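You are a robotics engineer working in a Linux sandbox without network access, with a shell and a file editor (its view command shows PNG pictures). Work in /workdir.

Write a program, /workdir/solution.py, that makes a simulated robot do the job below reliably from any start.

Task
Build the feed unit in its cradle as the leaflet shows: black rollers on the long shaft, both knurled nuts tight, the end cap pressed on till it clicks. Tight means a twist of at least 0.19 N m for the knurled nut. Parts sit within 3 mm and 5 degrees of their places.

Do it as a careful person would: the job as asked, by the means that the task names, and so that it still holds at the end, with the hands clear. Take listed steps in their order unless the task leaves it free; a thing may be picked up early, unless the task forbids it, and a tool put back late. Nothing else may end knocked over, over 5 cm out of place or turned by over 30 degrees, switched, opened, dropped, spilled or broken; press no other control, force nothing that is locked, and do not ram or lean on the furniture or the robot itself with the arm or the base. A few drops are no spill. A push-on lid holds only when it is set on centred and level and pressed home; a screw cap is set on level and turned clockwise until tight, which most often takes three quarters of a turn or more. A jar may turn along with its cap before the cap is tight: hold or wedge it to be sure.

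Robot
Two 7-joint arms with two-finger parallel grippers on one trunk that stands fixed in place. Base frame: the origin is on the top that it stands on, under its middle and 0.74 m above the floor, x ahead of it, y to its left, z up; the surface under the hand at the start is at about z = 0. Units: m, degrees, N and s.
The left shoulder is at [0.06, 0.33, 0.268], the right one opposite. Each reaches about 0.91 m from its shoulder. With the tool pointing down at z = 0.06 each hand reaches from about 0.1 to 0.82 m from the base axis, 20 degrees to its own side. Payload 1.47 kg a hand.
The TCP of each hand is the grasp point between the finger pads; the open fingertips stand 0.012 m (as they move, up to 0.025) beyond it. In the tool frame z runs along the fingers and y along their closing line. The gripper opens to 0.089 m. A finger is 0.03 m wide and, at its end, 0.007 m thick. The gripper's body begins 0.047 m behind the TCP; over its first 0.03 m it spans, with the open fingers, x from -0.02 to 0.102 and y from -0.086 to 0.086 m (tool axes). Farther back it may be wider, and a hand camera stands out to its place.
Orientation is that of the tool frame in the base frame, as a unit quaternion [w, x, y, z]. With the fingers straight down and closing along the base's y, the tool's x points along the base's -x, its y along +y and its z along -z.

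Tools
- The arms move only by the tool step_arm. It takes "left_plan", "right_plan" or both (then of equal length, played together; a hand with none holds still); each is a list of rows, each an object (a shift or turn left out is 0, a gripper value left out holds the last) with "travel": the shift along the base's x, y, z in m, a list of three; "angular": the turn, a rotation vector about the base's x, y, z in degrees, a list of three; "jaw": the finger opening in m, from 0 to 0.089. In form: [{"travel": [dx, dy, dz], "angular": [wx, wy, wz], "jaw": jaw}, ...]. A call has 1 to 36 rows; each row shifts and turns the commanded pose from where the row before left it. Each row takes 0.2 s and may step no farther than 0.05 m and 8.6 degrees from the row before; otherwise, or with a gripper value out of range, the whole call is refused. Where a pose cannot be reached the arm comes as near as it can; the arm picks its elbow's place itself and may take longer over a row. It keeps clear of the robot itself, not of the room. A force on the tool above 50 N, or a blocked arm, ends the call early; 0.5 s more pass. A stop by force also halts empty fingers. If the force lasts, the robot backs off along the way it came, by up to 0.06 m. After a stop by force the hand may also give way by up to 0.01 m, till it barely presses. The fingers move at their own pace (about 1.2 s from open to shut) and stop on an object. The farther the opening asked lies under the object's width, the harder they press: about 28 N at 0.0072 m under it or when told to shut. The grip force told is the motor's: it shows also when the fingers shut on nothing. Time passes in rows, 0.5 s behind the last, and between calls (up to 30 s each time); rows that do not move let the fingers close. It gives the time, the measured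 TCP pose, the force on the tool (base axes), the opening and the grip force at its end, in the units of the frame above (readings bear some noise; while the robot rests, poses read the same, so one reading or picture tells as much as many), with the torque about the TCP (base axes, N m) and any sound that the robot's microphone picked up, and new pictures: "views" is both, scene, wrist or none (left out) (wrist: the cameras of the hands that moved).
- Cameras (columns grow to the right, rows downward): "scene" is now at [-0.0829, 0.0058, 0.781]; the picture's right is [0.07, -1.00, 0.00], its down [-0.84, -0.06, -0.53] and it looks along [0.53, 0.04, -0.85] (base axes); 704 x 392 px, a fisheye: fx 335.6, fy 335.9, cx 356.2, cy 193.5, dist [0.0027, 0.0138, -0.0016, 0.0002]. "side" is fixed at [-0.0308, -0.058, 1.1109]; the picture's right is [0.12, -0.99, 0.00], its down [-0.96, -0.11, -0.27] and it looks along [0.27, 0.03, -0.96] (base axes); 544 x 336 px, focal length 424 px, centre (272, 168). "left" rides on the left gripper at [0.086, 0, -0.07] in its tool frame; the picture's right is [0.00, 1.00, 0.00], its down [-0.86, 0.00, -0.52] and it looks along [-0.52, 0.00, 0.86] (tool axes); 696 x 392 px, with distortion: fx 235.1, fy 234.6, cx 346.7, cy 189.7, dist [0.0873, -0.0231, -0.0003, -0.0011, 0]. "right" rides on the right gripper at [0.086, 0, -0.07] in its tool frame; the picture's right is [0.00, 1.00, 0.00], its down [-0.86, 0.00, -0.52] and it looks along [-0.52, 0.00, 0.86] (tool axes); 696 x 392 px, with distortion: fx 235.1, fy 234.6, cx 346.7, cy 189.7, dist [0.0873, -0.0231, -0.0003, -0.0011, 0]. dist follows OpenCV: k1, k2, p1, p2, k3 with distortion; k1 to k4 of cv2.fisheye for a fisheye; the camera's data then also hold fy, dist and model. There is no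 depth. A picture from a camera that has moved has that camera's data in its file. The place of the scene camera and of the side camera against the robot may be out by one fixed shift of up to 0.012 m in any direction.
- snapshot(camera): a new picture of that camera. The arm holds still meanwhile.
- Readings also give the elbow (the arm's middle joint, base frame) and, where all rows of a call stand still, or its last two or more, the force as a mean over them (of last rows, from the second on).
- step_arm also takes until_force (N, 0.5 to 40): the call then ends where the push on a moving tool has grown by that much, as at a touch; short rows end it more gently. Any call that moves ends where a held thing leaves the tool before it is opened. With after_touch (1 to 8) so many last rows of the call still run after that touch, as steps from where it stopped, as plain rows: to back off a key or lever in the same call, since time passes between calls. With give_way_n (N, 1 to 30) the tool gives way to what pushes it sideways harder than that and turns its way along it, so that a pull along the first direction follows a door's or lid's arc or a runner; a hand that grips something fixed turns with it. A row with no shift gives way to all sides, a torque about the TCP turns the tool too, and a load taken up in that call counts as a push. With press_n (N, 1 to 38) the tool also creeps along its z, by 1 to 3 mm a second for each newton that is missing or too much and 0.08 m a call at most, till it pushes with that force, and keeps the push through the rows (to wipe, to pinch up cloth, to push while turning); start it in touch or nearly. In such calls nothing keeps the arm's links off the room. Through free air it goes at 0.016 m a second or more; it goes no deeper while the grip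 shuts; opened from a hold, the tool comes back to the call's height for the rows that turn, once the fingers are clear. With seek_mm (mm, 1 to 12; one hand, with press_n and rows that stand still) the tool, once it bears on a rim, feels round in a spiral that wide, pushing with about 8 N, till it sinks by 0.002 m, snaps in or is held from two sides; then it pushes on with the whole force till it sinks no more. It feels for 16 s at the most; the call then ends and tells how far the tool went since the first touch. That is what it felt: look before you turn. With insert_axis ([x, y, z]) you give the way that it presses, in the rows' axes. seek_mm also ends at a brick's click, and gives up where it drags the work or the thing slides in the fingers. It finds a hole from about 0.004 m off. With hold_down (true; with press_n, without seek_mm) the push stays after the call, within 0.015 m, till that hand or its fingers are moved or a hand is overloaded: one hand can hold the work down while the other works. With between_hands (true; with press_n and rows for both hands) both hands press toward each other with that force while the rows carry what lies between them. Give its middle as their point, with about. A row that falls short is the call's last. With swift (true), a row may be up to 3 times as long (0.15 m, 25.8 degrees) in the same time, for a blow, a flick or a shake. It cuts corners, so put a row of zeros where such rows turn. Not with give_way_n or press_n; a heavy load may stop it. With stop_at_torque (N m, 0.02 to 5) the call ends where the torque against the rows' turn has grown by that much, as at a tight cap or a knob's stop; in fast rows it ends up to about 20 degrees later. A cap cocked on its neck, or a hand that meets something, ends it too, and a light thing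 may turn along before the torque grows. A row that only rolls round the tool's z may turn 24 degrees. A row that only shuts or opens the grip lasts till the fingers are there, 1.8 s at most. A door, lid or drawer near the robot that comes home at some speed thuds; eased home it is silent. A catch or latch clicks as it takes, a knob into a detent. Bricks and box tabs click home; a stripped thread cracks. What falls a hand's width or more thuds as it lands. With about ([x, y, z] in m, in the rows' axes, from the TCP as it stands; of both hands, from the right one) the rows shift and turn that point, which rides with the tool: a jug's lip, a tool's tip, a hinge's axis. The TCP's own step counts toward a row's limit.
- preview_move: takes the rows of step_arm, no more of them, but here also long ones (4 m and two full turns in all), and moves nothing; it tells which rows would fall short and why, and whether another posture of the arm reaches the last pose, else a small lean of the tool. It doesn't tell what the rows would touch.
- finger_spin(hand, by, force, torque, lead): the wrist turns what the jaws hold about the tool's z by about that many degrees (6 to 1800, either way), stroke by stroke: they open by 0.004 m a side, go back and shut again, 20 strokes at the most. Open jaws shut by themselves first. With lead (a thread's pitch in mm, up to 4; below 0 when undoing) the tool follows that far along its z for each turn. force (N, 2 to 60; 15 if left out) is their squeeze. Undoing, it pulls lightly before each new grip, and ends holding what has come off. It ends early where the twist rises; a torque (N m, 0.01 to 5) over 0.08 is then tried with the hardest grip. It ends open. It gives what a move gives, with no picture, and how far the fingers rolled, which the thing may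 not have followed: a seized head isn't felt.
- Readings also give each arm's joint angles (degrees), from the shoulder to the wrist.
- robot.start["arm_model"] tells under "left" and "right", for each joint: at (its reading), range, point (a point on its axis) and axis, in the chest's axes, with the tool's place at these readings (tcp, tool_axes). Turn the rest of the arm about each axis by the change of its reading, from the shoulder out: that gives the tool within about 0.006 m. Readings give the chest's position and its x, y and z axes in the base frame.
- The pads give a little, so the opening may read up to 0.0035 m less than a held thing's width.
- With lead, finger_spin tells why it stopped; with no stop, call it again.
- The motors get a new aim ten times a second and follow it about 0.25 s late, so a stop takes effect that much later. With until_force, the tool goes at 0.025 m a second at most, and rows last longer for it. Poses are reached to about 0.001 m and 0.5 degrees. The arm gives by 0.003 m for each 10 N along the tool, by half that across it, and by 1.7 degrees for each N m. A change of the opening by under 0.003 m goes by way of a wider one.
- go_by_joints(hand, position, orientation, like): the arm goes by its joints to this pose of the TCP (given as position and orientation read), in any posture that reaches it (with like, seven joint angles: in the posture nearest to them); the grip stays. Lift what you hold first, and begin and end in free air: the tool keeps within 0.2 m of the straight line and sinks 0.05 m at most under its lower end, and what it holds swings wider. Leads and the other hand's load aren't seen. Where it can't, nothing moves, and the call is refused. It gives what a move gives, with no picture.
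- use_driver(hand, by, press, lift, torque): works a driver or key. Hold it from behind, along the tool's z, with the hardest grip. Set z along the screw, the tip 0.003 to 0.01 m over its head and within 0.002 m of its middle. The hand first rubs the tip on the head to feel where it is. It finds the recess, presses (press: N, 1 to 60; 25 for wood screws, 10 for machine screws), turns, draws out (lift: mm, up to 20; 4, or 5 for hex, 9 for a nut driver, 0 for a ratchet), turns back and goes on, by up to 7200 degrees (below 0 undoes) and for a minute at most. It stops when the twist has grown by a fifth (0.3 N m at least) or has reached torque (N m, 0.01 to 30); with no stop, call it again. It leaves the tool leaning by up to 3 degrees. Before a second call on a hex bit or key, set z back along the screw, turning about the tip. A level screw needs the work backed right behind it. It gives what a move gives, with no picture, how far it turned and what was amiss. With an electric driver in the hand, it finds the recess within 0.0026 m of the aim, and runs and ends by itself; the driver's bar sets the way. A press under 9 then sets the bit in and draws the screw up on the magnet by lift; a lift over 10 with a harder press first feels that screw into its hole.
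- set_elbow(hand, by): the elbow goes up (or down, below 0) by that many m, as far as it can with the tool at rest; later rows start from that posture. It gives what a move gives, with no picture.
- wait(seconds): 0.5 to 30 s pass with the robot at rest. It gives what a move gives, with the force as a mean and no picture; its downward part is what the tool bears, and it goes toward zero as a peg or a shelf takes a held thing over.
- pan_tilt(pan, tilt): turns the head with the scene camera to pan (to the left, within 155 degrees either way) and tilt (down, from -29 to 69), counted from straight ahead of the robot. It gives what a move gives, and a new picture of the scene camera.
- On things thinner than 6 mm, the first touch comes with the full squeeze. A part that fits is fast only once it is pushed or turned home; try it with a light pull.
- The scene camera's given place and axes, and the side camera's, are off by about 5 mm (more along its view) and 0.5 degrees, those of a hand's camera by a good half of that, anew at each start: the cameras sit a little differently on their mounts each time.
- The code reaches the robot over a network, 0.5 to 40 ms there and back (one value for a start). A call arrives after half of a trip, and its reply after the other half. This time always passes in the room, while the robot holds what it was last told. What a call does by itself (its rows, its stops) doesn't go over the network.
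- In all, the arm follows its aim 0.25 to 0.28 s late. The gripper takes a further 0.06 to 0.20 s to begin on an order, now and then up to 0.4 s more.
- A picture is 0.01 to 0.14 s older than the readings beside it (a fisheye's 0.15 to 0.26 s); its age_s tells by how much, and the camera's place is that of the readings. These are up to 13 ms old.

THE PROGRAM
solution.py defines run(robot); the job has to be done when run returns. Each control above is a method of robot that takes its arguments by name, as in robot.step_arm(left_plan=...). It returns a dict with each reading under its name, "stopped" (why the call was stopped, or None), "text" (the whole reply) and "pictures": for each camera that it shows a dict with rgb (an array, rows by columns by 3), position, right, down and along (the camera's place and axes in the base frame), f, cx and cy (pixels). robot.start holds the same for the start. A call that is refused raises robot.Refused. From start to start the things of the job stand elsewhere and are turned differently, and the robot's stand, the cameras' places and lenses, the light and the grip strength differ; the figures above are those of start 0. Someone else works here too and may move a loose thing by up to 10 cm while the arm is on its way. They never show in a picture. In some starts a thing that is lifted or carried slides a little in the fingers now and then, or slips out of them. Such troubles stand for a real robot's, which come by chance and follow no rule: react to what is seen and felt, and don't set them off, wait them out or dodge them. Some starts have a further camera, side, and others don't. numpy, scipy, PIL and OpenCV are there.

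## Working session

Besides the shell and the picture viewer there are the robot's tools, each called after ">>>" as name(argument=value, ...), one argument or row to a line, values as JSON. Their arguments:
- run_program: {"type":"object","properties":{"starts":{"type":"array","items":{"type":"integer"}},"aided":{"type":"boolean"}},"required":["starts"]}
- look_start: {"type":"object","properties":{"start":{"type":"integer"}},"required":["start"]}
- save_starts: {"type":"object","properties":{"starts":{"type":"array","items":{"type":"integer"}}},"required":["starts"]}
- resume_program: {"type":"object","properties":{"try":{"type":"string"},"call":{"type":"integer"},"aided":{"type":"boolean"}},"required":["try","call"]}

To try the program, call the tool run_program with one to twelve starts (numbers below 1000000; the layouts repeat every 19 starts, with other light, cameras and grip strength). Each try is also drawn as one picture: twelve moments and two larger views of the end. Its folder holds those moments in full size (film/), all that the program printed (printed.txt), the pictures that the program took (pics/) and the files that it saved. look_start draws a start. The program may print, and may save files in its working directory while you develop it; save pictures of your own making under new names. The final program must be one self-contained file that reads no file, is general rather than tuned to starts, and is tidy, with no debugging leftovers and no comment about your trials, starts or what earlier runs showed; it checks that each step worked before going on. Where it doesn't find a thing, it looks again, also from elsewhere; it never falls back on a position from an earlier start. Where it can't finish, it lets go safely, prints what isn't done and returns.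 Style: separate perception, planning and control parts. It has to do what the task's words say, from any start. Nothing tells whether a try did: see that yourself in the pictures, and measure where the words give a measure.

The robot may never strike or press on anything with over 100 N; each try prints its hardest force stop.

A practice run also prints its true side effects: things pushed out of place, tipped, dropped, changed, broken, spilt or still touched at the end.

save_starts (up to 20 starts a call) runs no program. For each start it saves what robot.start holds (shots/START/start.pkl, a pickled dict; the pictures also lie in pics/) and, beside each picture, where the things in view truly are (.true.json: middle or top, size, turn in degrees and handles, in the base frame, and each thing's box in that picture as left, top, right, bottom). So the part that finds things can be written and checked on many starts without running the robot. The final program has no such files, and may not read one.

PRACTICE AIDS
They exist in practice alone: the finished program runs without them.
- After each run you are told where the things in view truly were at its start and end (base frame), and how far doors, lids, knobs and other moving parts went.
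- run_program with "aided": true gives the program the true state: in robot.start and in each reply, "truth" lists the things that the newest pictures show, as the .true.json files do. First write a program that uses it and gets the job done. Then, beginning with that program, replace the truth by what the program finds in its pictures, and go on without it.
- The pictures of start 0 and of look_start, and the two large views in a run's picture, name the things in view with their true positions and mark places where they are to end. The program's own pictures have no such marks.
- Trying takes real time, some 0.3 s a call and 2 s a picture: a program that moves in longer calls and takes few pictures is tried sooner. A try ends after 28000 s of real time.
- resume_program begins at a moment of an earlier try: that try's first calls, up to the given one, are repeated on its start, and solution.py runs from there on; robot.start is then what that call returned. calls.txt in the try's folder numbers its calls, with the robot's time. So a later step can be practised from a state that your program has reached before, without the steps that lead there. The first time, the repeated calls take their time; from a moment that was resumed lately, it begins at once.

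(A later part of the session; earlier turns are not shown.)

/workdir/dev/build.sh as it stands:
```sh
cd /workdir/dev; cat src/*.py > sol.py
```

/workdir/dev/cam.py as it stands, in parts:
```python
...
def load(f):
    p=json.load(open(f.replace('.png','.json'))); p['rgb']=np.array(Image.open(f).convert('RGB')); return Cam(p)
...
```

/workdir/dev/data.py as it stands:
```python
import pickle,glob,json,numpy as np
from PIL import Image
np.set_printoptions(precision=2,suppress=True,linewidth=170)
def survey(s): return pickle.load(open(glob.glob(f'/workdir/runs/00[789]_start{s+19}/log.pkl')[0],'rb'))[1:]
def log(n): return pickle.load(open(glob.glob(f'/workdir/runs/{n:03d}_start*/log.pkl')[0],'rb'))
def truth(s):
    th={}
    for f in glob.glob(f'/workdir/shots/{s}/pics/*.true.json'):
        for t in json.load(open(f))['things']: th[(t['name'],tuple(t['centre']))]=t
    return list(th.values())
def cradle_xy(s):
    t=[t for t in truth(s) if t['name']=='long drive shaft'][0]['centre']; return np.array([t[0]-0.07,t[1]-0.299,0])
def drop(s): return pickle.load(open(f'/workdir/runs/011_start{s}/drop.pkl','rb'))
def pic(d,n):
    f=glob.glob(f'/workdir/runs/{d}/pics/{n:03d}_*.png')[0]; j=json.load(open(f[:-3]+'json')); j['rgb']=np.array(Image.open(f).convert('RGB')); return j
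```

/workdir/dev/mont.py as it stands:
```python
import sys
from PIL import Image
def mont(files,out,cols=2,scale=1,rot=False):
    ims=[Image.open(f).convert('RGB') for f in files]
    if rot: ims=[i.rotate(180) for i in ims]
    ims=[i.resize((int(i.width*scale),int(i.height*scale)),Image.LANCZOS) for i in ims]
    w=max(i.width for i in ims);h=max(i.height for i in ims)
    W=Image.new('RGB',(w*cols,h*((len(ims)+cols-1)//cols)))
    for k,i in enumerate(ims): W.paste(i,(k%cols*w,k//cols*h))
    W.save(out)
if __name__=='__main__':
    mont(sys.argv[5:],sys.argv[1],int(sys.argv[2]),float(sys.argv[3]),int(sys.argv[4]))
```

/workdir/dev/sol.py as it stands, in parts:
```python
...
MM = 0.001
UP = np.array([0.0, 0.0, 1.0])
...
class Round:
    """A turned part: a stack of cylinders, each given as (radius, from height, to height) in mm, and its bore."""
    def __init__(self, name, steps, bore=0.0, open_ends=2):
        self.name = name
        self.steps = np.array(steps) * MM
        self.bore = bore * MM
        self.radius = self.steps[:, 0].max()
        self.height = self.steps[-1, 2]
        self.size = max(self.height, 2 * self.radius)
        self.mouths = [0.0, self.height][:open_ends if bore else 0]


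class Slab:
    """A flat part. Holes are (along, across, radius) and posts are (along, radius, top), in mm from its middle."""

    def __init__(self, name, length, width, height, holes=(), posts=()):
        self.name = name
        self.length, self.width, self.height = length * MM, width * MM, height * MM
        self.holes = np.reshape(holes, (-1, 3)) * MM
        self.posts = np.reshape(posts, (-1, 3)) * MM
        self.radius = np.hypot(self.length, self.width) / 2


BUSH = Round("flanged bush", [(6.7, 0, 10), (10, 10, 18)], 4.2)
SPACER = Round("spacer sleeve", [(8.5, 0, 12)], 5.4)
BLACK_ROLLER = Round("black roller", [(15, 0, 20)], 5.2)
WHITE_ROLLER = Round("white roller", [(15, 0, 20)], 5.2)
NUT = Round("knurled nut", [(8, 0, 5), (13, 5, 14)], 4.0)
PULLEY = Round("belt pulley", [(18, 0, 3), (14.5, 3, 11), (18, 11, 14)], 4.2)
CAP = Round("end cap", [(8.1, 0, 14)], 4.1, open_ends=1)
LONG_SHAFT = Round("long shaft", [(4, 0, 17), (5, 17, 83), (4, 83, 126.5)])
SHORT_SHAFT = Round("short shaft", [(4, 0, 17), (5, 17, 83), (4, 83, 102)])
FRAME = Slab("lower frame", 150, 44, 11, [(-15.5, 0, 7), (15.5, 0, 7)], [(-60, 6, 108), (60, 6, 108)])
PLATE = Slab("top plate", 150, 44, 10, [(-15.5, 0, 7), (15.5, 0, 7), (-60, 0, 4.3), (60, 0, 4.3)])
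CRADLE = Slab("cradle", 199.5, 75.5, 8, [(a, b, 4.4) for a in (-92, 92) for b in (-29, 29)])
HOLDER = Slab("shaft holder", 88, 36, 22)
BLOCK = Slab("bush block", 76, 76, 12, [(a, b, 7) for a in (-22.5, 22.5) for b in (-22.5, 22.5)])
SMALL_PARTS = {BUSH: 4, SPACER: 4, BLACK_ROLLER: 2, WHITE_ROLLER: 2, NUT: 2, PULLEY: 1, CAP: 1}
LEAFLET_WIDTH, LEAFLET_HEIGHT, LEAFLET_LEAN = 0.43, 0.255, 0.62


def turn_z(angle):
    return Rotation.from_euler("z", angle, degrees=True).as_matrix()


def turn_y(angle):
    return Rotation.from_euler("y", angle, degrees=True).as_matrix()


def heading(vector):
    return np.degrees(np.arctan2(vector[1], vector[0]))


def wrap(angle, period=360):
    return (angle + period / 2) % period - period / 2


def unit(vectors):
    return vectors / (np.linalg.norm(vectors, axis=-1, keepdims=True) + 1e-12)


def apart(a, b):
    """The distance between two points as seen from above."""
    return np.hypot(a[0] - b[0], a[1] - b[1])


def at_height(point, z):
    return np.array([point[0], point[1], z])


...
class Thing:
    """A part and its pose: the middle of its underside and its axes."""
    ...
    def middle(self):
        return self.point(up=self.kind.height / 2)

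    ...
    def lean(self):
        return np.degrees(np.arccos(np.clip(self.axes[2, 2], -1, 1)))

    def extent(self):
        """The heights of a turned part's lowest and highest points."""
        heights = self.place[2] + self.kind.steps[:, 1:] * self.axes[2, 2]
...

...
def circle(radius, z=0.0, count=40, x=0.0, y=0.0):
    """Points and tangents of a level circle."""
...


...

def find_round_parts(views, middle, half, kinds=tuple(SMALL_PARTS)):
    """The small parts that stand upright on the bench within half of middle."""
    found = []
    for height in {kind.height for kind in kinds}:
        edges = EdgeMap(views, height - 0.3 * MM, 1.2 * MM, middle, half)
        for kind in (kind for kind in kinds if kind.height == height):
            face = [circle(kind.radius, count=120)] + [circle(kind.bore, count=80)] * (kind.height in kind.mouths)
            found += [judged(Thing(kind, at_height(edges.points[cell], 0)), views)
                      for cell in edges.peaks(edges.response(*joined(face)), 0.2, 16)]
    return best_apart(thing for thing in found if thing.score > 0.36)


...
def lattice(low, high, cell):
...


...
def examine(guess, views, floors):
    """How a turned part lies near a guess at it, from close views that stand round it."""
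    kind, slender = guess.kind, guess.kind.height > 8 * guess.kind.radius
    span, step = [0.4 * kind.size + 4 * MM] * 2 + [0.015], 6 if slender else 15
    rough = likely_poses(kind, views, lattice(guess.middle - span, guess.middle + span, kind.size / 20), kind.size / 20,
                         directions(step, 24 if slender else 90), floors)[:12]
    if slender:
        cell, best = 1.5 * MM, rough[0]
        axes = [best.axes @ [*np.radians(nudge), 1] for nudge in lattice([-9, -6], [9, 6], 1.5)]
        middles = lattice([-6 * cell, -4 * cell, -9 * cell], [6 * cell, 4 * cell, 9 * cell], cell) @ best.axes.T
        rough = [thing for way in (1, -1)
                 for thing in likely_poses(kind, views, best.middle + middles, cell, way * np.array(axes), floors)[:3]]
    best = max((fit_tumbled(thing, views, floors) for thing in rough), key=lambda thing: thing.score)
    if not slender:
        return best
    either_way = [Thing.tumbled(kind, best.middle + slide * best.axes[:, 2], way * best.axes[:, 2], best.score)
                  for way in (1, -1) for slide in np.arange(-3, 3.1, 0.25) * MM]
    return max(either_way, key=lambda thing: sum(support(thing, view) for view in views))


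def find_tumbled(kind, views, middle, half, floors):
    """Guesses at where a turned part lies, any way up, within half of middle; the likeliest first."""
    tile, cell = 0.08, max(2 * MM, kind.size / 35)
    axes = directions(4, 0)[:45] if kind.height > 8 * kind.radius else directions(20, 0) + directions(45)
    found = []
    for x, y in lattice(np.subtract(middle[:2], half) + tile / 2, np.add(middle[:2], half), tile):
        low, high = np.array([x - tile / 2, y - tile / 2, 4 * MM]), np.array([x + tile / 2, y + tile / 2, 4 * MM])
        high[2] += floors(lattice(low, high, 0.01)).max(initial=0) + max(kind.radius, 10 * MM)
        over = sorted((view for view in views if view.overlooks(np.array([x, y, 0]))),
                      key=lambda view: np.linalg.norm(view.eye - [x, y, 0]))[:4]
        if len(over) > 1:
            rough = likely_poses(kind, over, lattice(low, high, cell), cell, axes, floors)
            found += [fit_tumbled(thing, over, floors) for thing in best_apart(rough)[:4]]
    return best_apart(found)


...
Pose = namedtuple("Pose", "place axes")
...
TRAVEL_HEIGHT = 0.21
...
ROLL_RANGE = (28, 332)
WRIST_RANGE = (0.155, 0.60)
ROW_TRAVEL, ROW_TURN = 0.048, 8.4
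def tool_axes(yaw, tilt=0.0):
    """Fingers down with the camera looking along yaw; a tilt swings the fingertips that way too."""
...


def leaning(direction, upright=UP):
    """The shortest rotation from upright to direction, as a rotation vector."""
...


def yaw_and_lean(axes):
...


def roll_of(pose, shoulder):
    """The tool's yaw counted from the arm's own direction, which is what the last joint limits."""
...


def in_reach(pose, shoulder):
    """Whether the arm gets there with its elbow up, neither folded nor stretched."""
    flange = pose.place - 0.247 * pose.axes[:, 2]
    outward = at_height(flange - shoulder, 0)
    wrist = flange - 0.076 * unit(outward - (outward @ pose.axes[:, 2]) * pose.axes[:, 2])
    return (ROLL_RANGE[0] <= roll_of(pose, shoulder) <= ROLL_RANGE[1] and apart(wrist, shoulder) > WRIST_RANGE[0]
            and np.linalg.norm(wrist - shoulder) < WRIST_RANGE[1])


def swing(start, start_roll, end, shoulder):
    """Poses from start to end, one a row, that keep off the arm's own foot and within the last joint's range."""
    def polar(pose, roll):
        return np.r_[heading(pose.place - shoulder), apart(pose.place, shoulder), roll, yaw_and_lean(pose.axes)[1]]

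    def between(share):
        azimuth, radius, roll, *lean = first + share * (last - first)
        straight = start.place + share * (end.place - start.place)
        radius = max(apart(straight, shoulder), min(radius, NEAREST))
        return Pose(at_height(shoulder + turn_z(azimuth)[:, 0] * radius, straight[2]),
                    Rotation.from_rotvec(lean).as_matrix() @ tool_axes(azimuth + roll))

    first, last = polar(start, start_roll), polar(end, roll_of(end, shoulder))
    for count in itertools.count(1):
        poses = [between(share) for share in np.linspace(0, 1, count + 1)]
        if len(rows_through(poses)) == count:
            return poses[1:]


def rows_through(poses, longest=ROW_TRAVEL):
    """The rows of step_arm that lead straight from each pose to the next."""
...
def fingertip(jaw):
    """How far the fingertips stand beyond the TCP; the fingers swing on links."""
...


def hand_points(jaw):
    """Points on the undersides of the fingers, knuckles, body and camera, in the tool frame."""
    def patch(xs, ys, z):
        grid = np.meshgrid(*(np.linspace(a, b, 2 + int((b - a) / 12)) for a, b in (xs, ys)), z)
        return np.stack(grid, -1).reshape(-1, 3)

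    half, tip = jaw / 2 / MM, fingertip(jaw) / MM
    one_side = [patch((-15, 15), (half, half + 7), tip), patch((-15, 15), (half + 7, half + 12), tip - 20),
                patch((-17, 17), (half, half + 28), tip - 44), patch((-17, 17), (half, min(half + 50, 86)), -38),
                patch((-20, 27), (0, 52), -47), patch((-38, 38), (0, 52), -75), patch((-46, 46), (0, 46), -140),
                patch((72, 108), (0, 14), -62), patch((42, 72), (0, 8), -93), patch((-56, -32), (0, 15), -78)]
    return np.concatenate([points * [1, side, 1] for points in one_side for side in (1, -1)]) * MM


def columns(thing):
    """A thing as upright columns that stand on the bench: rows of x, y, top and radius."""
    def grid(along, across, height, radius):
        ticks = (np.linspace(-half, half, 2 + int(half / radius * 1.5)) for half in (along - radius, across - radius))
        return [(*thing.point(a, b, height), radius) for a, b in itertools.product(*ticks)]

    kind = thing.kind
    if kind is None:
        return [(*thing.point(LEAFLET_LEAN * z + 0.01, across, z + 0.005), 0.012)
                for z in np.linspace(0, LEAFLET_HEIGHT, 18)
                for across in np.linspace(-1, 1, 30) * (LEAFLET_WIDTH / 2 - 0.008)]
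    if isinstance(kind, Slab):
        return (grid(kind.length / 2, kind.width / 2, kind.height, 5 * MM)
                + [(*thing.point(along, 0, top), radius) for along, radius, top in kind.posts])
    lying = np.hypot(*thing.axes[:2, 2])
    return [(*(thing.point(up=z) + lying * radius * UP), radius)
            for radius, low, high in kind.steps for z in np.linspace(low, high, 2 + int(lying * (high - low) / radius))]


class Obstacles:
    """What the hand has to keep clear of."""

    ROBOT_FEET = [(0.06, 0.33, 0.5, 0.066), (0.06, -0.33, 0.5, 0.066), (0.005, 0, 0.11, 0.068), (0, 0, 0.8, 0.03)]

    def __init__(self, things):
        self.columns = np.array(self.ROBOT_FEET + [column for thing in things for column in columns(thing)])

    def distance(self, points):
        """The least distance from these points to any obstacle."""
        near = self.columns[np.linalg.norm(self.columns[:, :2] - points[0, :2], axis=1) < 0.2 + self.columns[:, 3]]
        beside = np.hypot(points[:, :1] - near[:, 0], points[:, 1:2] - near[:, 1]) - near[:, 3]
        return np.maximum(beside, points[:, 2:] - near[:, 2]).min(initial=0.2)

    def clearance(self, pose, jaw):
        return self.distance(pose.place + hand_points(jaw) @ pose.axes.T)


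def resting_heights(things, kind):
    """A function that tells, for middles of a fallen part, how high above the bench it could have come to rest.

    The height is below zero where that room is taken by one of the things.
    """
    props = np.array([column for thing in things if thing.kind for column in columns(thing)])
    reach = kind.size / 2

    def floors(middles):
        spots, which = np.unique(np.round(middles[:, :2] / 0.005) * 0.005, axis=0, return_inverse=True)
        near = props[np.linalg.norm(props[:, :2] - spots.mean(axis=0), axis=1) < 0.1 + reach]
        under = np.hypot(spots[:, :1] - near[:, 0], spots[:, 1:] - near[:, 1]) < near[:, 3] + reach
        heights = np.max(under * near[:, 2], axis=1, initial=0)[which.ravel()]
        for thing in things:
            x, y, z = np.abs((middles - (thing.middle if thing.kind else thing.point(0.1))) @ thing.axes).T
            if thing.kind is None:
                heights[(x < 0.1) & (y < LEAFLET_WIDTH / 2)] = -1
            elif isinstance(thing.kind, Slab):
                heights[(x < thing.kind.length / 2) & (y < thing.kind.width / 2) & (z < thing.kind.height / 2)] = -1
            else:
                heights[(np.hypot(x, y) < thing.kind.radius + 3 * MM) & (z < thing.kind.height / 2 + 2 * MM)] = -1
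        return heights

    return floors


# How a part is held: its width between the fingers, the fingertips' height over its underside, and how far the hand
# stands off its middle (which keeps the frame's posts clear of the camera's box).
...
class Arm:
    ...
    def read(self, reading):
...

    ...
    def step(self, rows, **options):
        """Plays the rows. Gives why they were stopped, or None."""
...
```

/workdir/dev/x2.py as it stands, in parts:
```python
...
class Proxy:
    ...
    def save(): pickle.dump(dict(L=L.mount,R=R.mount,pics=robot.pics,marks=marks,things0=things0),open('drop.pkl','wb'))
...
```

```bash
cd /workdir/dev; sed -n 135,156p x2.py | cut -c1-260; grep finger_spin ../runs/010_start16/trace.txt | cut -c1-900; sed -n 1,3p ../runs/010_start16/calls.txt | cut -c1-200; python -c "
import mont
mont.mont(['../runs/010_start16/pics/'+f for f in sorted(__import__('os').listdir('../runs/010_start16/pics')) if f.endswith('png')][-8:-4],'../pics/m.png',2,1,0)"
```

```text
        n0=robot.n
        for a in sorted((L,R),key=lambda a:a.parked):
            use(a)
            for dx,dy,z,yaw in ((0.05,0.25,.25,-90),(0,0.1,.25,180),(0,0.05,.25,90)):
                p=Pose(cr.place+[dx,a.side*dy,z],tool_axes(yaw*a.side))
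                if in_reach(p,a.shoulder): a.travel(p,0.17,WIDE_OPEN); a.look()
        marks.append(('survey',n0,robot.n))
        new=[]
        for (n,c),t in truths(n0).items():
            if n!='lower frame' and not any(n==n2 and np.linalg.norm(np.subtract(c,c2))<0.003 for n2,c2 in list(T0)+[(u['name'],u['centre']) for u in new]): new.append(t)
        ob=Obstacles(things)
        for t in sorted(new,key=lambda t:t['centre'][1]*(-1 if R.parked else 1)):
            c=np.array(t['centre']); print('FELL',t['name'],t['centre'],t['tilt']); n0=robot.n
            for a in sorted((L,R),key=lambda a:a.parked):
                ps=[next((p for z in (0.07,0.1,0.13,0.16,0.2) for p in [Pose(at_height(c,z),tool_axes(heading(c-a.shoulder)+rel))] if ob.clearance(p,WIDE_OPEN)>0.015 and in_reach(p,a.shoulder)),None) for rel in (60,180,300)]
                if all(ps) and c[2]>0:
                    use(a)
                    for p in ps: a.travel(p,0.17,WIDE_OPEN); a.look()
                    marks.append(('close',n0,robot.n,t)); break
    except Trouble as e: print('TROUBLE',e)
    save(); print('.'*10+'\n'*2500)
576 755.3 finger_spin left {'hand': 'left', 'by': 1080, 'lead': 1.25, 'torque': 0.25} [322.2  35.6 141.8] [0.1, -0.4, 0.1] 0.0387 None {'fingers rolled': 1050.0, 'strokes': 7}
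577 816.6 finger_spin left {'hand': 'left', 'by': 1080, 'lead': 1.25, 'torque': 0.25} [321.5  35.1 138.1] [-0.6, 0.5, -0.5] 0.0384 None {'fingers rolled': 900.0, 'strokes': 6}
578 862.1 finger_spin left {'hand': 'left', 'by': 1080, 'lead': 1.25, 'torque': 0.25} [321.9  35.1 136.8] [-0.3, -0.1, 0.3] 0.0384 the twist at the wrist rose to the torque asked for {'fingers rolled': 386.0, 'strokes': 5}
609 952.2 finger_spin left {'hand': 'left', 'by': 1080, 'lead': 1.25, 'torque': 0.25} [321.2 -85.2 138.1] [0.3, 0.1, -0.9] 0.0386 None {'fingers rolled': 1080.0, 'strokes': 7}
610 1014.0 finger_spin left {'hand': 'left', 'by': 1080, 'lead': 1.25, 'torque': 0.25} [321.7 -84.8 136.6] [0.9, -0.4, 1.0] 0.0386 None {'fingers rolled': 910.0, 'strokes': 6}
611 1047.8 finger_spin left {'hand': 'left', 'by': 1080, 'lead': 1.25, 'torque': 0.25} [321.5 -85.  136.1] [-0.2, 0.0, -0.8] 0.0386 the twist at the wrist rose to the torque asked for {'fingers rolled': 183.0, 'strokes': 4}
1 7.0 s step_arm
2 12.0 s step_arm
3 13.0 s wait
```

View /workdir/pics/m.png

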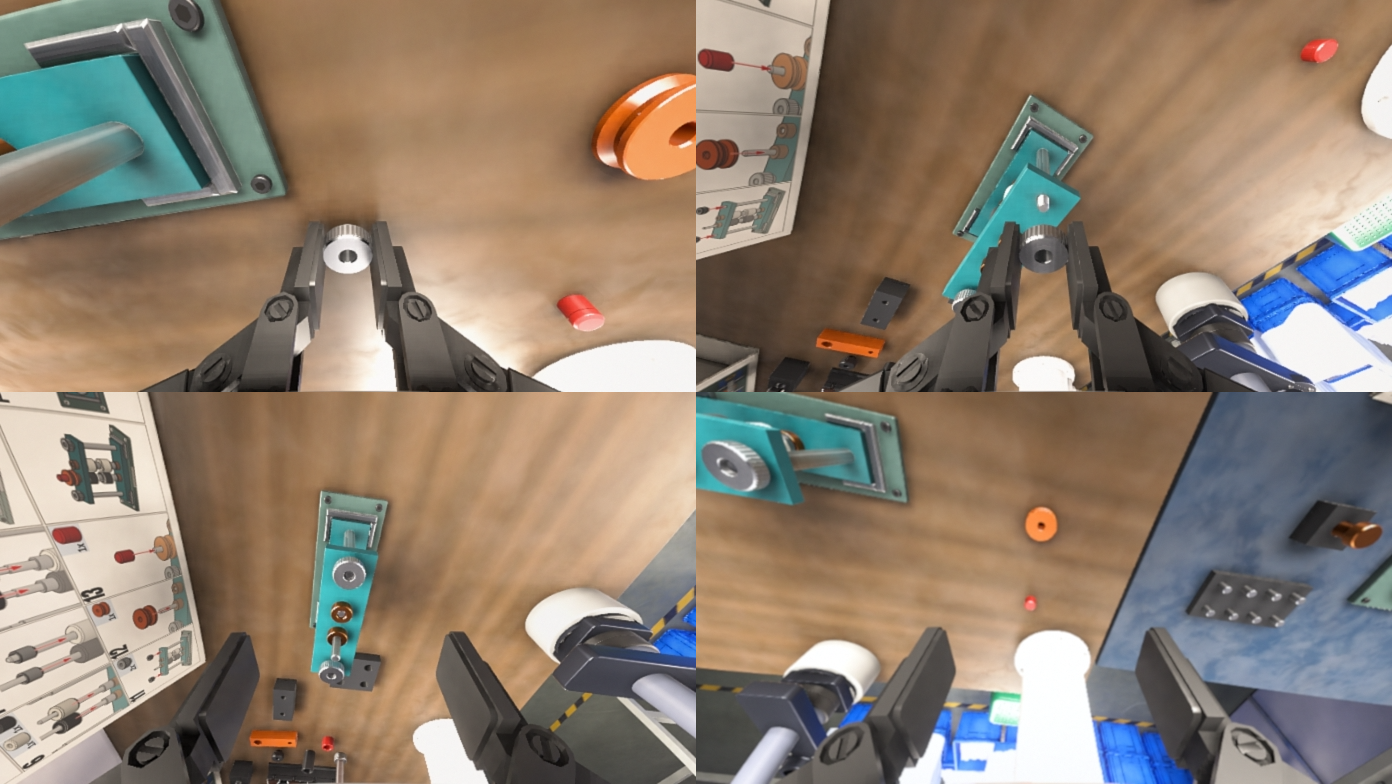

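```bash
cd /workdir/dev; python - <<'EOF'
import re
h=open('src/a_head.py').read()
h=h.replace('''        self.mouths = [0.0, self.height][:open_ends if bore else 0]
''','''        self.mouths = [0.0, self.height][:open_ends if bore else 0]
        self.slender = self.height > 8 * self.radius
        self.reversible = len(self.mouths) == 2 and self.steps[0, 0] == self.steps[-1, 0]
        self.tips_at = np.degrees(np.arctan2(self.steps[0, 0], 0.62 * self.height))
''')
h=h.replace('''        self.radius = np.hypot(self.length, self.width) / 2
''','''        self.radius = np.hypot(self.length, self.width) / 2
        self.steps = np.array([[self.radius, 0, self.height]])
        self.slender, self.reversible, self.tips_at = False, False, 1.0
''')
h=h.replace('"lower frame", 150, 44, 11,','"lower frame", 150, 44, 11.6,')
h=h.replace('''SMALL_PARTS = {BUSH: 4, SPACER: 4, BLACK_ROLLER: 2, WHITE_ROLLER: 2, NUT: 2, PULLEY: 1, CAP: 1}
LEAFLET_WIDTH, LEAFLET_HEIGHT, LEAFLET_LEAN = 0.43, 0.255, 0.62
''','''ROD_END = Round("end of a shaft or post", [(4, 0, 10)])
SMALL_PARTS = BUSH, SPACER, BLACK_ROLLER, WHITE_ROLLER, NUT, PULLEY, CAP
LEAFLET_WIDTH, LEAFLET_HEIGHT, LEAFLET_LEAN = 0.43, 0.255, 0.62
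HOLDER_SOCKET, HOLDER_FLOOR = 24 * MM, 5 * MM
NUT_PITCH_MM, NUT_TORQUE = 1.25, 0.28

# The leaflet's steps. Each part goes to a place along the cradle (to the left of its middle). Its underside first
# meets something at the height "entry", can catch for the last time at "catch" and is home at "seat".
Step = namedtuple("Step", "kind along entry catch seat")
STEPS = [Step(kind, *np.array(lengths) * MM) for kind, *lengths in [
    (FRAME, 0, 15.5, 15.5, 8),
    (BUSH, 15.5, 20, 20, 10), (BUSH, -15.5, 20, 20, 10),
    (LONG_SHAFT, 15.5, 28, 28, 10), (SHORT_SHAFT, -15.5, 28, 28, 10),
    (SPACER, 15.5, 136.5, 93, 28), (SPACER, -15.5, 112, 93, 28),
    (BLACK_ROLLER, 15.5, 136.5, 93, 40), (WHITE_ROLLER, -15.5, 112, 93, 40),
    (SPACER, 15.5, 136.5, 93, 60), (SPACER, -15.5, 112, 93, 60),
    (BLACK_ROLLER, 15.5, 136.5, 93, 72), (WHITE_ROLLER, -15.5, 112, 93, 72),
    (PLATE, 0, 136.5, 116, 95),
    (BUSH, 15.5, 136.5, 105, 95), (BUSH, -15.5, 112, 105, 95),
    (NUT, 60, 116, 116, 105), (NUT, -60, 116, 116, 105),
    (PULLEY, 15.5, 136.5, 136.5, 113),
    (CAP, 15.5, 136.5, 136.5, 127.7)]]
''')
open('src/a_head.py','w').write(h)

c=open('src/c_plan.py').read()
top=c[:c.index('def in_reach')]
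swing=c[c.index('def swing'):c.index('def hand_points')]
cols=c[c.index('def columns'):c.index('class Obstacles')]
rest=c[c.index('def resting_heights'):c.index('# How a part is held')]
swing=swing.replace('def swing(start, start_roll, end, shoulder):','def swing(start, start_roll, end, shoulder, longest=ROW_TRAVEL):').replace('len(rows_through(poses)) == count','len(rows_through(poses, longest)) == count')
new=top+'''def flange_and_wrist(pose, shoulder):
    """Where the hand joins the arm, and the middle of the wrist, which stands off the tool's axis."""
    flange = pose.place - 0.247 * pose.axes[:, 2]
    outward = at_height(flange - shoulder, 0)
    return flange, flange - 0.076 * unit(outward - (outward @ pose.axes[:, 2]) * pose.axes[:, 2])


def in_reach(pose, shoulder):
    """Whether the arm gets there with its elbow up, neither folded nor stretched."""
    wrist = flange_and_wrist(pose, shoulder)[1]
    return (apart(wrist, shoulder) > WRIST_RANGE[0] and np.linalg.norm(wrist - shoulder) < WRIST_RANGE[1]
            and wrist[2] > 0.08 and ROLL_RANGE[0] <= roll_of(pose, shoulder) <= ROLL_RANGE[1])


def raised(pose, height):
    """The pose lifted to at least this height."""
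    return Pose(at_height(pose.place, max(height, pose.place[2])), pose.axes)


def shifted(pose, travel):
    return Pose(pose.place + travel, pose.axes)


def spun(pose, centre, angles):
    """The pose turned by each of the angles about the upright line through centre."""
    return [Pose(centre + turn @ (pose.place - centre), turn @ pose.axes) for turn in map(turn_z, angles)]


def in_tool(thing, pose):
    """A thing's pose in the frame of the tool."""
    return Thing(thing.kind, (thing.place - pose.place) @ pose.axes, pose.axes.T @ thing.axes, thing.score)


def from_tool(held, pose):
    """A held thing's pose in the base frame."""
    return Thing(held.kind, pose.place + pose.axes @ held.place, pose.axes @ held.axes, held.score)


'''+swing+'''def finger_drop(axes, jaw):
    """How far the fingers' lowest corner lies below the TCP."""
    return 15 * MM * abs(axes[2, 0]) - fingertip(jaw) * axes[2, 2]


@functools.lru_cache(maxsize=None)
def hand_points(jaw):
    """Points on the undersides of the fingers, knuckles, body and camera, in the tool frame."""
    def patch(xs, ys, z):
        grid = np.meshgrid(*(np.linspace(a, b, 2 + int((b - a) / 7)) for a, b in (xs, ys)), z)
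        return np.stack(grid, -1).reshape(-1, 3)

    half, tip = jaw / 2 / MM, fingertip(jaw) / MM
    one_side = [patch((-15, 15), (half, half + 7), tip), patch((-15, 15), (half, half + 12), tip - 20),
                patch((-17, 17), (half, half + 28), tip - 44), patch((-17, 17), (half, min(half + 50, 86)), -38),
                patch((-20, 27), (0, 52), -47), patch((-38, 38), (0, 52), (-75, -105)),
                patch((-46, 46), (0, 46), (-140, -170, -200)), patch((72, 108), (0, 14), (-62, -93)),
                patch((42, 72), (0, 8), -93), patch((-56, -32), (0, 15), (-78, -115))]
    return np.concatenate([points * [1, side, 1] for points in one_side for side in (1, -1)]) * MM


def arm_points(pose, jaw, shoulder):
    """Points on the undersides of the hand and the wrist, in the base frame."""
    return np.concatenate([pose.place + hand_points(jaw) @ pose.axes.T]
                          + [joint + circle(0.05, -0.045, 24)[0] for joint in flange_and_wrist(pose, shoulder)])


'''+cols+'''class Obstacles:
    """What the hand has to keep clear of, as maps of heights. Of a thing that is to be taken, only the posts count."""

    ROBOT_FEET = [(0.06, 0.33, 0.5, 0.066), (0.06, -0.33, 0.5, 0.066), (0.005, 0, 0.11, 0.068), (0, 0, 0.8, 0.03)]
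    CORNER, CELLS = np.array([-0.3, -1.1]), np.array([1400, 2200])
    MARGINS = tuple(np.array([16, 11, 7, 4, 2]) * MM)

    def __init__(self, things, taken=None):
        self.columns = self.ROBOT_FEET + [column for thing in things if thing is not taken for column in columns(thing)]
        if taken and taken.kind is FRAME:
            self.columns += columns(taken)[-len(FRAME.posts):]
        self.maps = {}

    def heights(self, points, margin):
        """The height of the highest obstacle within margin of each of the points."""
        if margin not in self.maps:
            self.maps[margin] = np.zeros(self.CELLS[::-1], np.float32)
            for *centre, top, radius in sorted(self.columns, key=lambda column: column[2]):
                cell = np.round((centre - self.CORNER) / MM).astype(int).tolist()
                cv2.circle(self.maps[margin], cell, round((radius + margin) / MM), float(top), -1)
        cells = np.clip(np.round((points[:, :2] - self.CORNER) / MM).astype(int), 0, self.CELLS - 1)
        return self.maps[margin][cells[:, 1], cells[:, 0]]

    def overlap(self, points, margin):
        """How far the points would have to rise to clear all that is within margin of them."""
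        return np.max(self.heights(points, margin) - points[:, 2])

    def clearance(self, points):
        """About how far the points can shift sideways before they meet something."""
        return next((margin for margin in self.MARGINS if self.overlap(points, margin) < 0), 0.0)


'''+rest+'''def underside(thing):
    """Points that cover a thing's footprint, at its lowest height."""
    return np.array([at_height(column, thing.extent()[0]) for column in columns(thing)])


def low_path(poses, held, jaw, shoulder, obstacles):
    """The poses, at heights that carry a held part in one arch a little above all that is in the way."""
    heights = []
    for pose in poses:
        points = np.concatenate([arm_points(pose, jaw, shoulder), underside(from_tool(held, pose))])
        tops = np.clip(obstacles.heights(points, 25 * MM), 10 * MM, 0.2)
        heights.append(pose.place[2] + np.max(tops + 16 * MM - points[:, 2]))
    heights = [max(heights[max(index - 1, 0):index + 2]) for index in range(len(poses))]
    heights = np.minimum(np.maximum.accumulate(heights), np.maximum.accumulate(heights[::-1])[::-1])
    return [Pose(at_height(pose.place, height), pose.axes) for pose, height in zip(poses, heights)]


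# The fingertips' height over the underside of a part that is held for fitting. Where the fingertips are lower than
# LOWEST_BY_SHAFT, the long shaft meets the palm: parts that sit lower on a shaft slide the rest of the way.
HOLD_HEIGHTS = {BUSH: 10.8 * MM, NUT: 3 * MM, LONG_SHAFT: 90 * MM, SHORT_SHAFT: 85 * MM}
DEEPEST_HOLD, FINGER_ROOM, LOWEST_BY_SHAFT = 2.2 * MM, 8 * MM, 71 * MM
TILTS = -75, -58, -45, -30, -20, -10, 0, 8, 15, 24, 32

Grasp = namedtuple("Grasp", "cost pose width")
Plan = namedtuple("Plan", "cost arm thing width start goal fits")


def like_turns(thing):
    """The turns about the upright that leave a thing as it is."""
    if isinstance(thing.kind, Slab):
        return [0, 180]
    return range(0, 360, 10) if abs(wrap(thing.lean, 180)) < 10 else [0]


def grasp_at(point, yaw, tilt, offset, lowest, width):
    """The tool's pose with the fingers' lowest corner at that height and point between them, offset along their width."""
    axes = tool_axes(yaw, tilt)
    place = point - offset * axes[:, 0]
    return Pose(place + axes[:, 2] * (lowest + finger_drop(axes, width) - place[2]) / axes[2, 2], axes)


def fitting_grasps(thing):
    """The ways to take a thing such that it can go straight into the unit."""
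    kind = thing.kind
    if isinstance(kind, Slab) or kind.slender and thing.lean > 45:
        return list(all_grasps(thing))
    width = 2 * kind.steps[-1, 0]
    lowest = thing.place[2] + HOLD_HEIGHTS.get(kind, DEEPEST_HOLD)
    return [Grasp(0, grasp_at(thing.place, 0, 0, 0, lowest, width), width)] * (thing.lean < 1)


def all_grasps(thing):
    """The ways to take a thing, however it lies. Those cost more that lean, are off centre or take in little of it."""
    kind, lowest, way = thing.kind, thing.extent()[0] + DEEPEST_HOLD, heading(thing.axes[:, 2])
    if isinstance(kind, Slab):
        for tilt, offset in itertools.product(TILTS[2:], np.arange(-28, 29, 2) * MM):
            yield Grasp(abs(tilt) / 20 + abs(offset) / 0.04,
                        grasp_at(thing.middle, thing.yaw, tilt, offset, lowest, kind.width), kind.width)
        return
    widest = kind.steps[kind.steps[:, 0] == kind.radius]
    contacts = np.array([thing.point(up=z) for z in np.arange(widest[0, 1] + MM / 2, widest[-1, 2], MM)])
    point, width = thing.point(up=68 * MM) if kind.slender else contacts.mean(axis=0), 2 * kind.radius
    yaws = [way] if len(like_turns(thing)) > 1 else [way, way + 180]
    for yaw, tilt, offset in itertools.product(yaws, TILTS[1:], np.arange(-9, 10, 3) * MM):
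        pose = grasp_at(point, yaw, tilt, offset, lowest - kind.slender * MM, width)
        x, _, z = ((contacts - pose.place) @ pose.axes).T
        bite = np.clip(np.minimum(15 * MM - abs(x), fingertip(width) - z) / (3 * MM), 0, 1).sum()
        if bite > 3:
            yield Grasp(abs(tilt) / 150 + abs(offset) / 0.1 + 5 / bite, pose, width)
    if not kind.slender and abs(thing.lean - 90) < 25:
        for yaw, tilt in itertools.product([way - 90, way + 90], TILTS[3:]):
            width = kind.height + 2 * kind.radius * abs(thing.axes[2, 2])
            yield Grasp(1 + abs(tilt) / 50, grasp_at(thing.middle, yaw, tilt, 0, lowest, width), width)


def set_downs(held, width):
    """The ways to put a held part down at the origin, as (cost, pose, whether it ends upright)."""
    for tilt in TILTS[1:]:
        axes = tool_axes(0, tilt)
        part = from_tool(held, Pose(np.zeros(3), axes))
        lean = abs(wrap(part.lean, 180)) if part.kind.reversible else part.lean
        bottom = min(part.extent()[0], -finger_drop(axes, width))
        upright = lean < 0.65 * part.kind.tips_at
        cost = (lean / part.kind.tips_at if upright else 3 + max(lean, 80) / 10) + (part.extent()[0] - bottom) / 0.012
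        yield cost, Pose(-at_height(part.middle, bottom), axes), upright


def release_height(step):
    """The height of a part's underside at which the fingers let go of it."""
    lowest = LOWEST_BY_SHAFT - DEEPEST_HOLD
    return max(step.seat, lowest) if step.entry > lowest else step.seat


class Planner:
    """Chooses the arm, the grasp and the goal for moving one thing, among the others that stand on the bench."""

    def __init__(self, thing, things, cradle, arms):
        self.thing, self.cradle, self.arms = thing, cradle, arms
        self.obstacles = Obstacles(things, thing)

    def cost_of(self, pose, jaw, arm):
        """What it costs to come down to this pose from above: more where room is tight, infinite where there is none."""
        if not (in_reach(pose, arm.shoulder) and in_reach(raised(pose, TRAVEL_HEIGHT), arm.shoulder)):
            return np.inf
        room = self.obstacles.clearance(arm_points(pose, jaw, arm.shoulder))
        failures = sum(apart(pose.place, failed.place) < 0.01 and np.trace(pose.axes.T @ failed.axes) > 2.8
                       for failed in arm.failed_poses)
        return 3 * MM / room + failures if room else np.inf

    def costed(self, poses, jaw, arm):
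        """The poses that the arm can take, as (cost, roll, pose)."""
        costs = [self.cost_of(pose, jaw, arm) for pose in poses]
        return [(cost, roll_of(pose, arm.shoulder), pose) for cost, pose in zip(costs, poses) if cost < np.inf]

    def starts(self, grasp, arm):
        poses = spun(grasp.pose, self.thing.middle, like_turns(self.thing))
        return [(cost + grasp.cost + 0.15 * arm.parked + abs(roll - arm.roll) / 3600, roll, pose)
                for cost, roll, pose in self.costed(poses, grasp.width + FINGER_ROOM, arm)]

    def joined_up(self, arm, grasp, starts, goals, fits):
        return [Plan(start_cost + goal_cost + abs(goal_roll - start_roll) / 1800, arm, self.thing, grasp.width, start, goal, fits)
                for start_cost, start_roll, start in starts for goal_cost, goal_roll, goal in goals]

    def plans_to_fit(self, step):
        """Plans that take the thing straight to its place in the unit."""
        place, plans = self.cradle.point(step.along, 0, release_height(step)), []
        for grasp, arm in itertools.product(fitting_grasps(self.thing), self.arms):
            starts = self.starts(grasp, arm)
            if starts:
                held, axes = in_tool(self.thing, grasp.pose), tool_axes(self.cradle.yaw)
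                axes = Rotation.from_rotvec(-leaning(axes @ held.axes[:, 2])).as_matrix() @ axes
                goals = spun(Pose(place - axes @ held.place, axes), place, like_turns(Thing(step.kind, place)))
                plans += self.joined_up(arm, grasp, starts, self.costed(goals, grasp.width + FINGER_ROOM, arm), True)
        return plans

    def free_spots(self):
        """The roomiest spots near the cradle that an arm can fetch a part from."""
        def within(point, arm, least, most):
            return least < apart(point, arm.shoulder) < most

        fitters = [arm for arm in self.arms if within(self.cradle.place, arm, 0.23, 0.62)]
        spots = np.array([spot for spot in self.cradle.place + lattice([-0.2, -0.3, 0], [0.16, 0.3, 0], 0.02)
                          if any(within(spot, arm, 0.27, 0.6) for arm in fitters)])
        room = sum((self.obstacles.heights(spots, margin) <= most).astype(float)
                   for margin, most in ((0.03, 0), (0.045, 0), (0.06, 0), (0.08, 0.03), (0.12, 0.03)))
        kept = []
        for spot in spots[np.argsort(np.linalg.norm(spots - self.thing.place, axis=1) - 0.12 * room)]:
            if all(apart(spot, other) > 0.05 for other in kept):
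                kept.append(spot)
        return kept[:30]

    def plans_to_set_aside(self):
        """Plans that put the thing on a free spot, upright or else as near to upright as the hand can turn it."""
        options = []
        for grasp in all_grasps(self.thing):
            ways = sorted(set_downs(in_tool(self.thing, grasp.pose), grasp.width), key=lambda way: way[0])
            options += [(grasp.cost + cost, grasp, pose, upright) for cost, pose, upright in ways[:1]]
        spots, plans = self.free_spots(), []
        for cost, grasp, pose, upright in sorted(options, key=lambda option: option[0]):
            if plans and cost + 1 > min(plan.cost for plan in plans):
                break
            for arm in self.arms:
                starts = self.starts(grasp._replace(cost=cost), arm)
                if starts:
                    plans += self.joined_up(arm, grasp, starts, self.resting_poses(arm, grasp, pose, upright, spots), False)
        return plans

    def resting_poses(self, arm, grasp, pose, upright, spots):
        """The first few poses at the spots that leave room to put the part down and to take it again."""
        held, jaw, goals = in_tool(self.thing, grasp.pose), grasp.width + 3 * FINGER_ROOM, []
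        for rank, spot in enumerate(spots):
            for cost, roll, goal in self.costed(spun(shifted(pose, spot + MM * UP), spot, range(0, 360, 20)), jaw, arm):
                again = grasp_at(spot, yaw_and_lean(goal.axes)[0], 0 if upright else TILTS[-1], 0, DEEPEST_HOLD, jaw)
                cost += 0.03 * rank + (0 if upright else min(self.cost_of(again, jaw, arm), 1.5))
                if not self.obstacles.heights(underside(from_tool(held, goal)), 0.03).any():
                    goals.append((cost, roll, goal))
            if len(goals) > 25:
                break
        return goals
'''
open('src/c_plan.py','w').write(new)
s=open('src/b_see.py').read()
s=s.replace('kind, slender = guess.kind, guess.kind.height > 8 * guess.kind.radius','kind, slender = guess.kind, guess.kind.slender').replace('if kind.height > 8 * kind.radius else','if kind.slender else').replace('kinds=tuple(SMALL_PARTS)','kinds=SMALL_PARTS')
s=s.replace("return np.degrees(np.arccos(np.clip(self.axes[2, 2], -1, 1)))","return float(np.degrees(np.arccos(np.clip(self.axes[2, 2], -1, 1))))")
open('src/b_see.py','w').write(s)
h=open('src/a_head.py').read()
h=h.replace('''def turn_z(angle):
    return Rotation.from_euler("z", angle, degrees=True).as_matrix()


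def turn_y(angle):
    return Rotation.from_euler("y", angle, degrees=True).as_matrix()
''','''def turn_z(angle):
    cos, sin = np.cos(np.radians(angle)), np.sin(np.radians(angle))
    return np.array([[cos, -sin, 0], [sin, cos, 0], [0, 0, 1]])


def turn_y(angle):
    cos, sin = np.cos(np.radians(angle)), np.sin(np.radians(angle))
    return np.array([[cos, 0, sin], [0, 1, 0], [-sin, 0, cos]])
''')
open('src/a_head.py','w').write(h)
EOF
cat > t_plan.py <<'EOF'
from sol import *
from data import *
import time,sys,types
N={k.name:k for k in [*SMALL_PARTS,FRAME,PLATE,CRADLE,HOLDER,BLOCK]}; N[None]=None
def world(s):
    T=[Thing(N[n],p,a,sc) for n,p,a,sc in pickle.load(open(f'world{s}.pkl','rb'))]
    cr=[t for t in T if t.kind is CRADLE][0]
    T=[t for t in T if (t.kind is not HOLDER or apart(t.place,cr.place+[.07,.275,0])<.01) and t.place[1]-cr.place[1]<.39]
    H=[t for t in T if t.kind is HOLDER][0]
    T+=[Thing(LONG_SHAFT,H.place+[0,0.024,0.005]),Thing(SHORT_SHAFT,H.place+[0,-0.024,0.005])]
    if cr.axes[1,0]<0: cr.axes=turn_z(180)@cr.axes
    return T,cr
def mkarms(): return [types.SimpleNamespace(name=n,shoulder=np.array([.06,y,.268]),parked=n=='R',roll=180,failed_poses=[]) for n,y in (('R',-.33),('L',.33))]
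tilt=lambda p: round(np.degrees(np.arcsin(-p.axes[2,0])))
def show(p): return f'{p.thing.kind.name[:3]}:{p.arm.name}{p.cost:.1f}'+(f'({tilt(p.start)}>{tilt(p.goal)} x{in_tool(p.thing,p.start).middle[0]*1000:.0f})' if tilt(p.start) or tilt(p.goal) or not p.fits or p.thing.kind is FRAME else '')
if __name__=='__main__':
  for s in map(int,sys.argv[1:]):
    T,cr=world(s); arms=mkarms(); loose=[t for t in T if t.kind in {st.kind for st in STEPS}]; out=[]; t0=time.time()
    unit_=[Thing(st.kind,cr.point(st.along,0,st.seat),cr.axes) for st in STEPS]
    def use(p):
        for a in arms: a.parked=a is not p.arm
        p.arm.roll=roll_of(p.goal,p.arm.shoulder); T.remove(p.thing); loose.remove(p.thing)
    def aside(t,obst):
        P=Planner(t,obst,cr,arms).plans_to_set_aside()
        if not P: out.append(f'NOASIDE {t.kind.name}'); return
        p=min(P,key=lambda p:p.cost); use(p); n=from_tool(in_tool(t,p.start),p.goal); n=Thing(t.kind,at_height(n.middle,0),n.axes if isinstance(t.kind,Slab) else np.eye(3)); T.append(n); loose.append(n); out.append('['+show(p)+f' {np.round((n.place-cr.place)[:2]*100)}]')
    for i,st in enumerate(STEPS):
        if i<2:
            for t in list(loose):
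                if t.kind in SMALL_PARTS:
                    pl=Planner(t,[o for o in T if o not in loose]+unit_,cr,arms)
                    if not any(pl.starts(g,a) for g in fitting_grasps(t) for a in arms if apart(a.shoulder,cr.place)<0.62): aside(t,T)
        P=[p for t in loose if t.kind is st.kind for p in Planner(t,T,cr,arms).plans_to_fit(st)]
        if not P: out.append('NOPLAN '+st.kind.name+str(sum(t.kind is st.kind for t in loose)))
        else:
            p=min(P,key=lambda p:p.cost); use(p)
            if p.cost>1.6 or tilt(p.start) or i==0: out.append(show(p))
        T.append(unit_[i])
    print(s,'t%.0f'%(time.time()-t0),' '.join(out),flush=True)
EOF
sh build.sh; export OMP_NUM_THREADS=1; (python t_plan.py 0 1 2 3 4 5 6 7 8 > /tmp/s1.txt 2>&1 &) ; python t_plan.py 9 10 11 12 13 14 15 16 17 18 > /tmp/s2.txt 2>&1; sleep 15; cat /tmp/s1.txt /tmp/s2.txt
```

```text
0 t5 low:L2.9(-10>-10 x-26) NOPLAN flanged bush0
1 t6 [whi:L0.8(8>8 x-0) [ -0. -22.]] [fla:R1.2(8>8 x1) [-14.  26.]] low:R1.1(8>8 x4)
2 t6 [whi:L0.7(0>0 x-0) [ -6. -16.]] [knu:R1.2(8>8 x0) [-14.  26.]] low:R1.1(0>0 x-6) fla:L2.1
3 t4 [bla:R0.9(8>8 x-0) [ -0. -26.]] [end:R0.9(0>0 x-0) [10.  8.]] [knu:L1.3(0>0 x0) [-14.  24.]] [spa:L1.1(0>0 x0) [-8. 28.]] low:R3.6(-45>-45 x28) NOPLAN flanged bush0
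4 t5 low:L1.1(0>0 x-6) fla:R2.0
5 t6 [spa:R1.4(15>15 x9) [ -6. -24.]] [spa:R1.6(15>15 x6) [ -0. -28.]] [bla:R0.9(15>15 x-0) [-12. -24.]] [knu:L1.2(8>8 x0) [-12.  28.]] [fla:R1.3(24>24 x2) [  2. -16.]] low:R1.1(0>0 x-6)
6 t6 [whi:L0.8(8>8 x0) [  2. -16.]] [end:R1.6(32>32 x9) [-12. -12.]] low:R1.1(0>0 x-6)
7 t5 [spa:R1.7(-20>-20 x-9) [  2. -24.]] low:R1.1(0>0 x-6) top:L1.0(-10>-10 x-0)
8 t6 [whi:L1.1(15>15 x0) [ -4. -18.]] [fla:R1.2(8>8 x1) [-16.  20.]] low:R1.1(8>8 x4)
9 t6 [whi:L0.8(0>0 x0) [-10.   6.]] [whi:R0.9(8>8 x-0) [ -4. -26.]] [spa:R1.5(24>24 x9) [  4. -22.]] low:R1.2(0>0 x-8)
10 t6 [spa:L1.3(8>8 x9) [-14.  10.]] [fla:L1.3(0>0 x-0) [10.  4.]] [end:L1.5(24>24 x9) [-14. -16.]] low:L1.2(0>0 x-8)
11 t6 [whi:L0.7(0>0 x0) [-10.  -4.]] [spa:L1.6(0>0 x3) [-12.  12.]] low:L3.5(-45>-45 x28)
12 t8 [bla:L1.0(0>0 x0) [8. 0.]] [spa:L1.4(8>8 x9) [-20.  -6.]] [end:L1.1(8>8 x-0) [-14.  -8.]] low:L1.2(0>0 x-6) [bla:L0.7(0>0 x-0) [14. 14.]]
13 t7 [fla:L1.6(0>0 x-6) [-14.  12.]] [bel:L1.0(8>8 x-0) [-16.  -8.]] low:L1.1(0>0 x-6)
14 t5 low:L1.1(0>0 x-6)
15 t6 [whi:R0.9(8>8 x-0) [  6. -30.]] [whi:L1.0(0>0 x-6) [-12. -14.]] [bel:L0.9(0>0 x0) [10. -8.]] [spa:L1.9(8>8 x3) [-14.  -8.]] low:L3.4(-45>-45 x28)
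16 t6 [end:L1.5(0>0 x-6) [-10. -20.]] low:L2.1(0>0 x-14)
17 t6 [spa:R1.3(8>8 x9) [ 12. -30.]] [knu:R1.2(0>0 x0) [-10.   8.]] [knu:R1.0(0>0 x-0) [-16.  14.]] low:R1.2(0>0 x-8)
18 t6 [whi:R1.2(32>32 x9) [ 10. -28.]] [spa:L1.4(8>8 x6) [-10.   0.]] [bla:R1.0(0>0 x-9) [ -0. -30.]] low:R1.1(0>0 x-6)
```

```bash
cd /workdir; grep "lower frame" runs/01[01]_start*/printed.txt | grep "##" | cut -c1-130; grep -c "passed its limit" runs/011*/trace.txt | tr '\n' ' '; ls runs/011_start11/film | head -3; python - <<'EOF'
from PIL import Image
im=Image.open('/workdir/start0/pics/000_scene.png').crop((310,55,400,130)).resize((900,750),Image.LANCZOS); im.save('/workdir/pics/m.png')
EOF
ls runs/00[2-6]_start0/pics | grep -c scene; ls runs/00[2-6]_start0/*.pkl
```

```text
runs/010_start16/printed.txt:## 67 lower frame left yaw 262.2269365119289 clr 2.2 [395.24 -29.38] [-0.02 -0.11] [0. 0.] 0.71 w 0.0
runs/010_start17/printed.txt:## 68 lower frame left yaw 268.9979091936236 clr 14.6 [473.08  70.51] [-0.68 -0.32] [0. 0.] 0.76 w 0.
runs/010_start2/printed.txt:## 68 lower frame left yaw 264.344400752434 clr 31.4 [482.5   75.89] [-0.5  -0.08] [0. 0.] 0.76 w 0.04
runs/011_start0/printed.txt:## 66 lower frame left yaw 273.5070561518893 clr 2.6 [474.18 235.87] [-0.25 -0.07] [0. 0.] 0.70 w 0.04
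runs/011_start1/printed.txt:## 68 lower frame left yaw 272.33348250738817 clr 17.5 [440.29  32.77] [-1.02 -0.4 ] [0. 0.] 0.73 w 0.
runs/011_start10/printed.txt:## 65 lower frame left yaw 157.51434475014642 clr 25.9 [440.07 145.65] [-0.64  0.61] [0. 0.] 0.75 w 0
runs/011_start11/printed.txt:## 64 lower frame left yaw 258.62326473163114 clr -1.5 [456.56 224.51] [-0.67 -0.02] [0. 0.] 0.77 w 0
runs/011_start12/printed.txt:## 57 lower frame left yaw 103.74780143954524 clr 17.7 [425.13 154.75] [-0.45  0.41] [0. 0.] 0.78 w 0
runs/011_start13/printed.txt:## 67 lower frame left yaw 281.83468354897707 clr 23.1 [463.14  78.32] [-0.36 -0.51] [0. 0.] 0.69 w 0
runs/011_start14/printed.txt:## 65 lower frame left yaw 281.03703514719103 clr 18.2 [475.25 193.9 ] [ 0.02 -0.26] [0. 0.] 0.75 w 0
runs/011_start4/printed.txt:## 67 lower frame left yaw 273.49966464993895 clr 9.6 [449.27  67.86] [-0.41  0.1 ] [0. 0.] 0.73 w 0.0
runs/011_start7/printed.txt:## 68 lower frame left yaw 247.6945418756829 clr 28.9 [460.04 -70.77] [-1.02  0.05] [0. 0.] 0.79 w 0.0
runs/011_start8/printed.txt:## 67 lower frame left yaw 282.16549637828575 clr 13.9 [476.14 105.71] [-0.34 -0.31] [0. 0.] 0.69 w 0.
runs/011_start0/trace.txt:0 runs/011_start1/trace.txt:0 runs/011_start10/trace.txt:0 runs/011_start11/trace.txt:0 runs/011_start12/trace.txt:0 runs/011_start13/trace.txt:1 runs/011_start14/trace.txt:0 runs/011_start3/trace.txt:0 runs/011_start4/trace.txt:0 runs/011_start7/trace.txt:0 runs/011_start8/trace.txt:0 00_0s.png
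01_18s.png
02_36s.png
10
runs/003_start0/log.pkl
runs/004_start0/log.pkl
runs/005_start0/log.pkl
```

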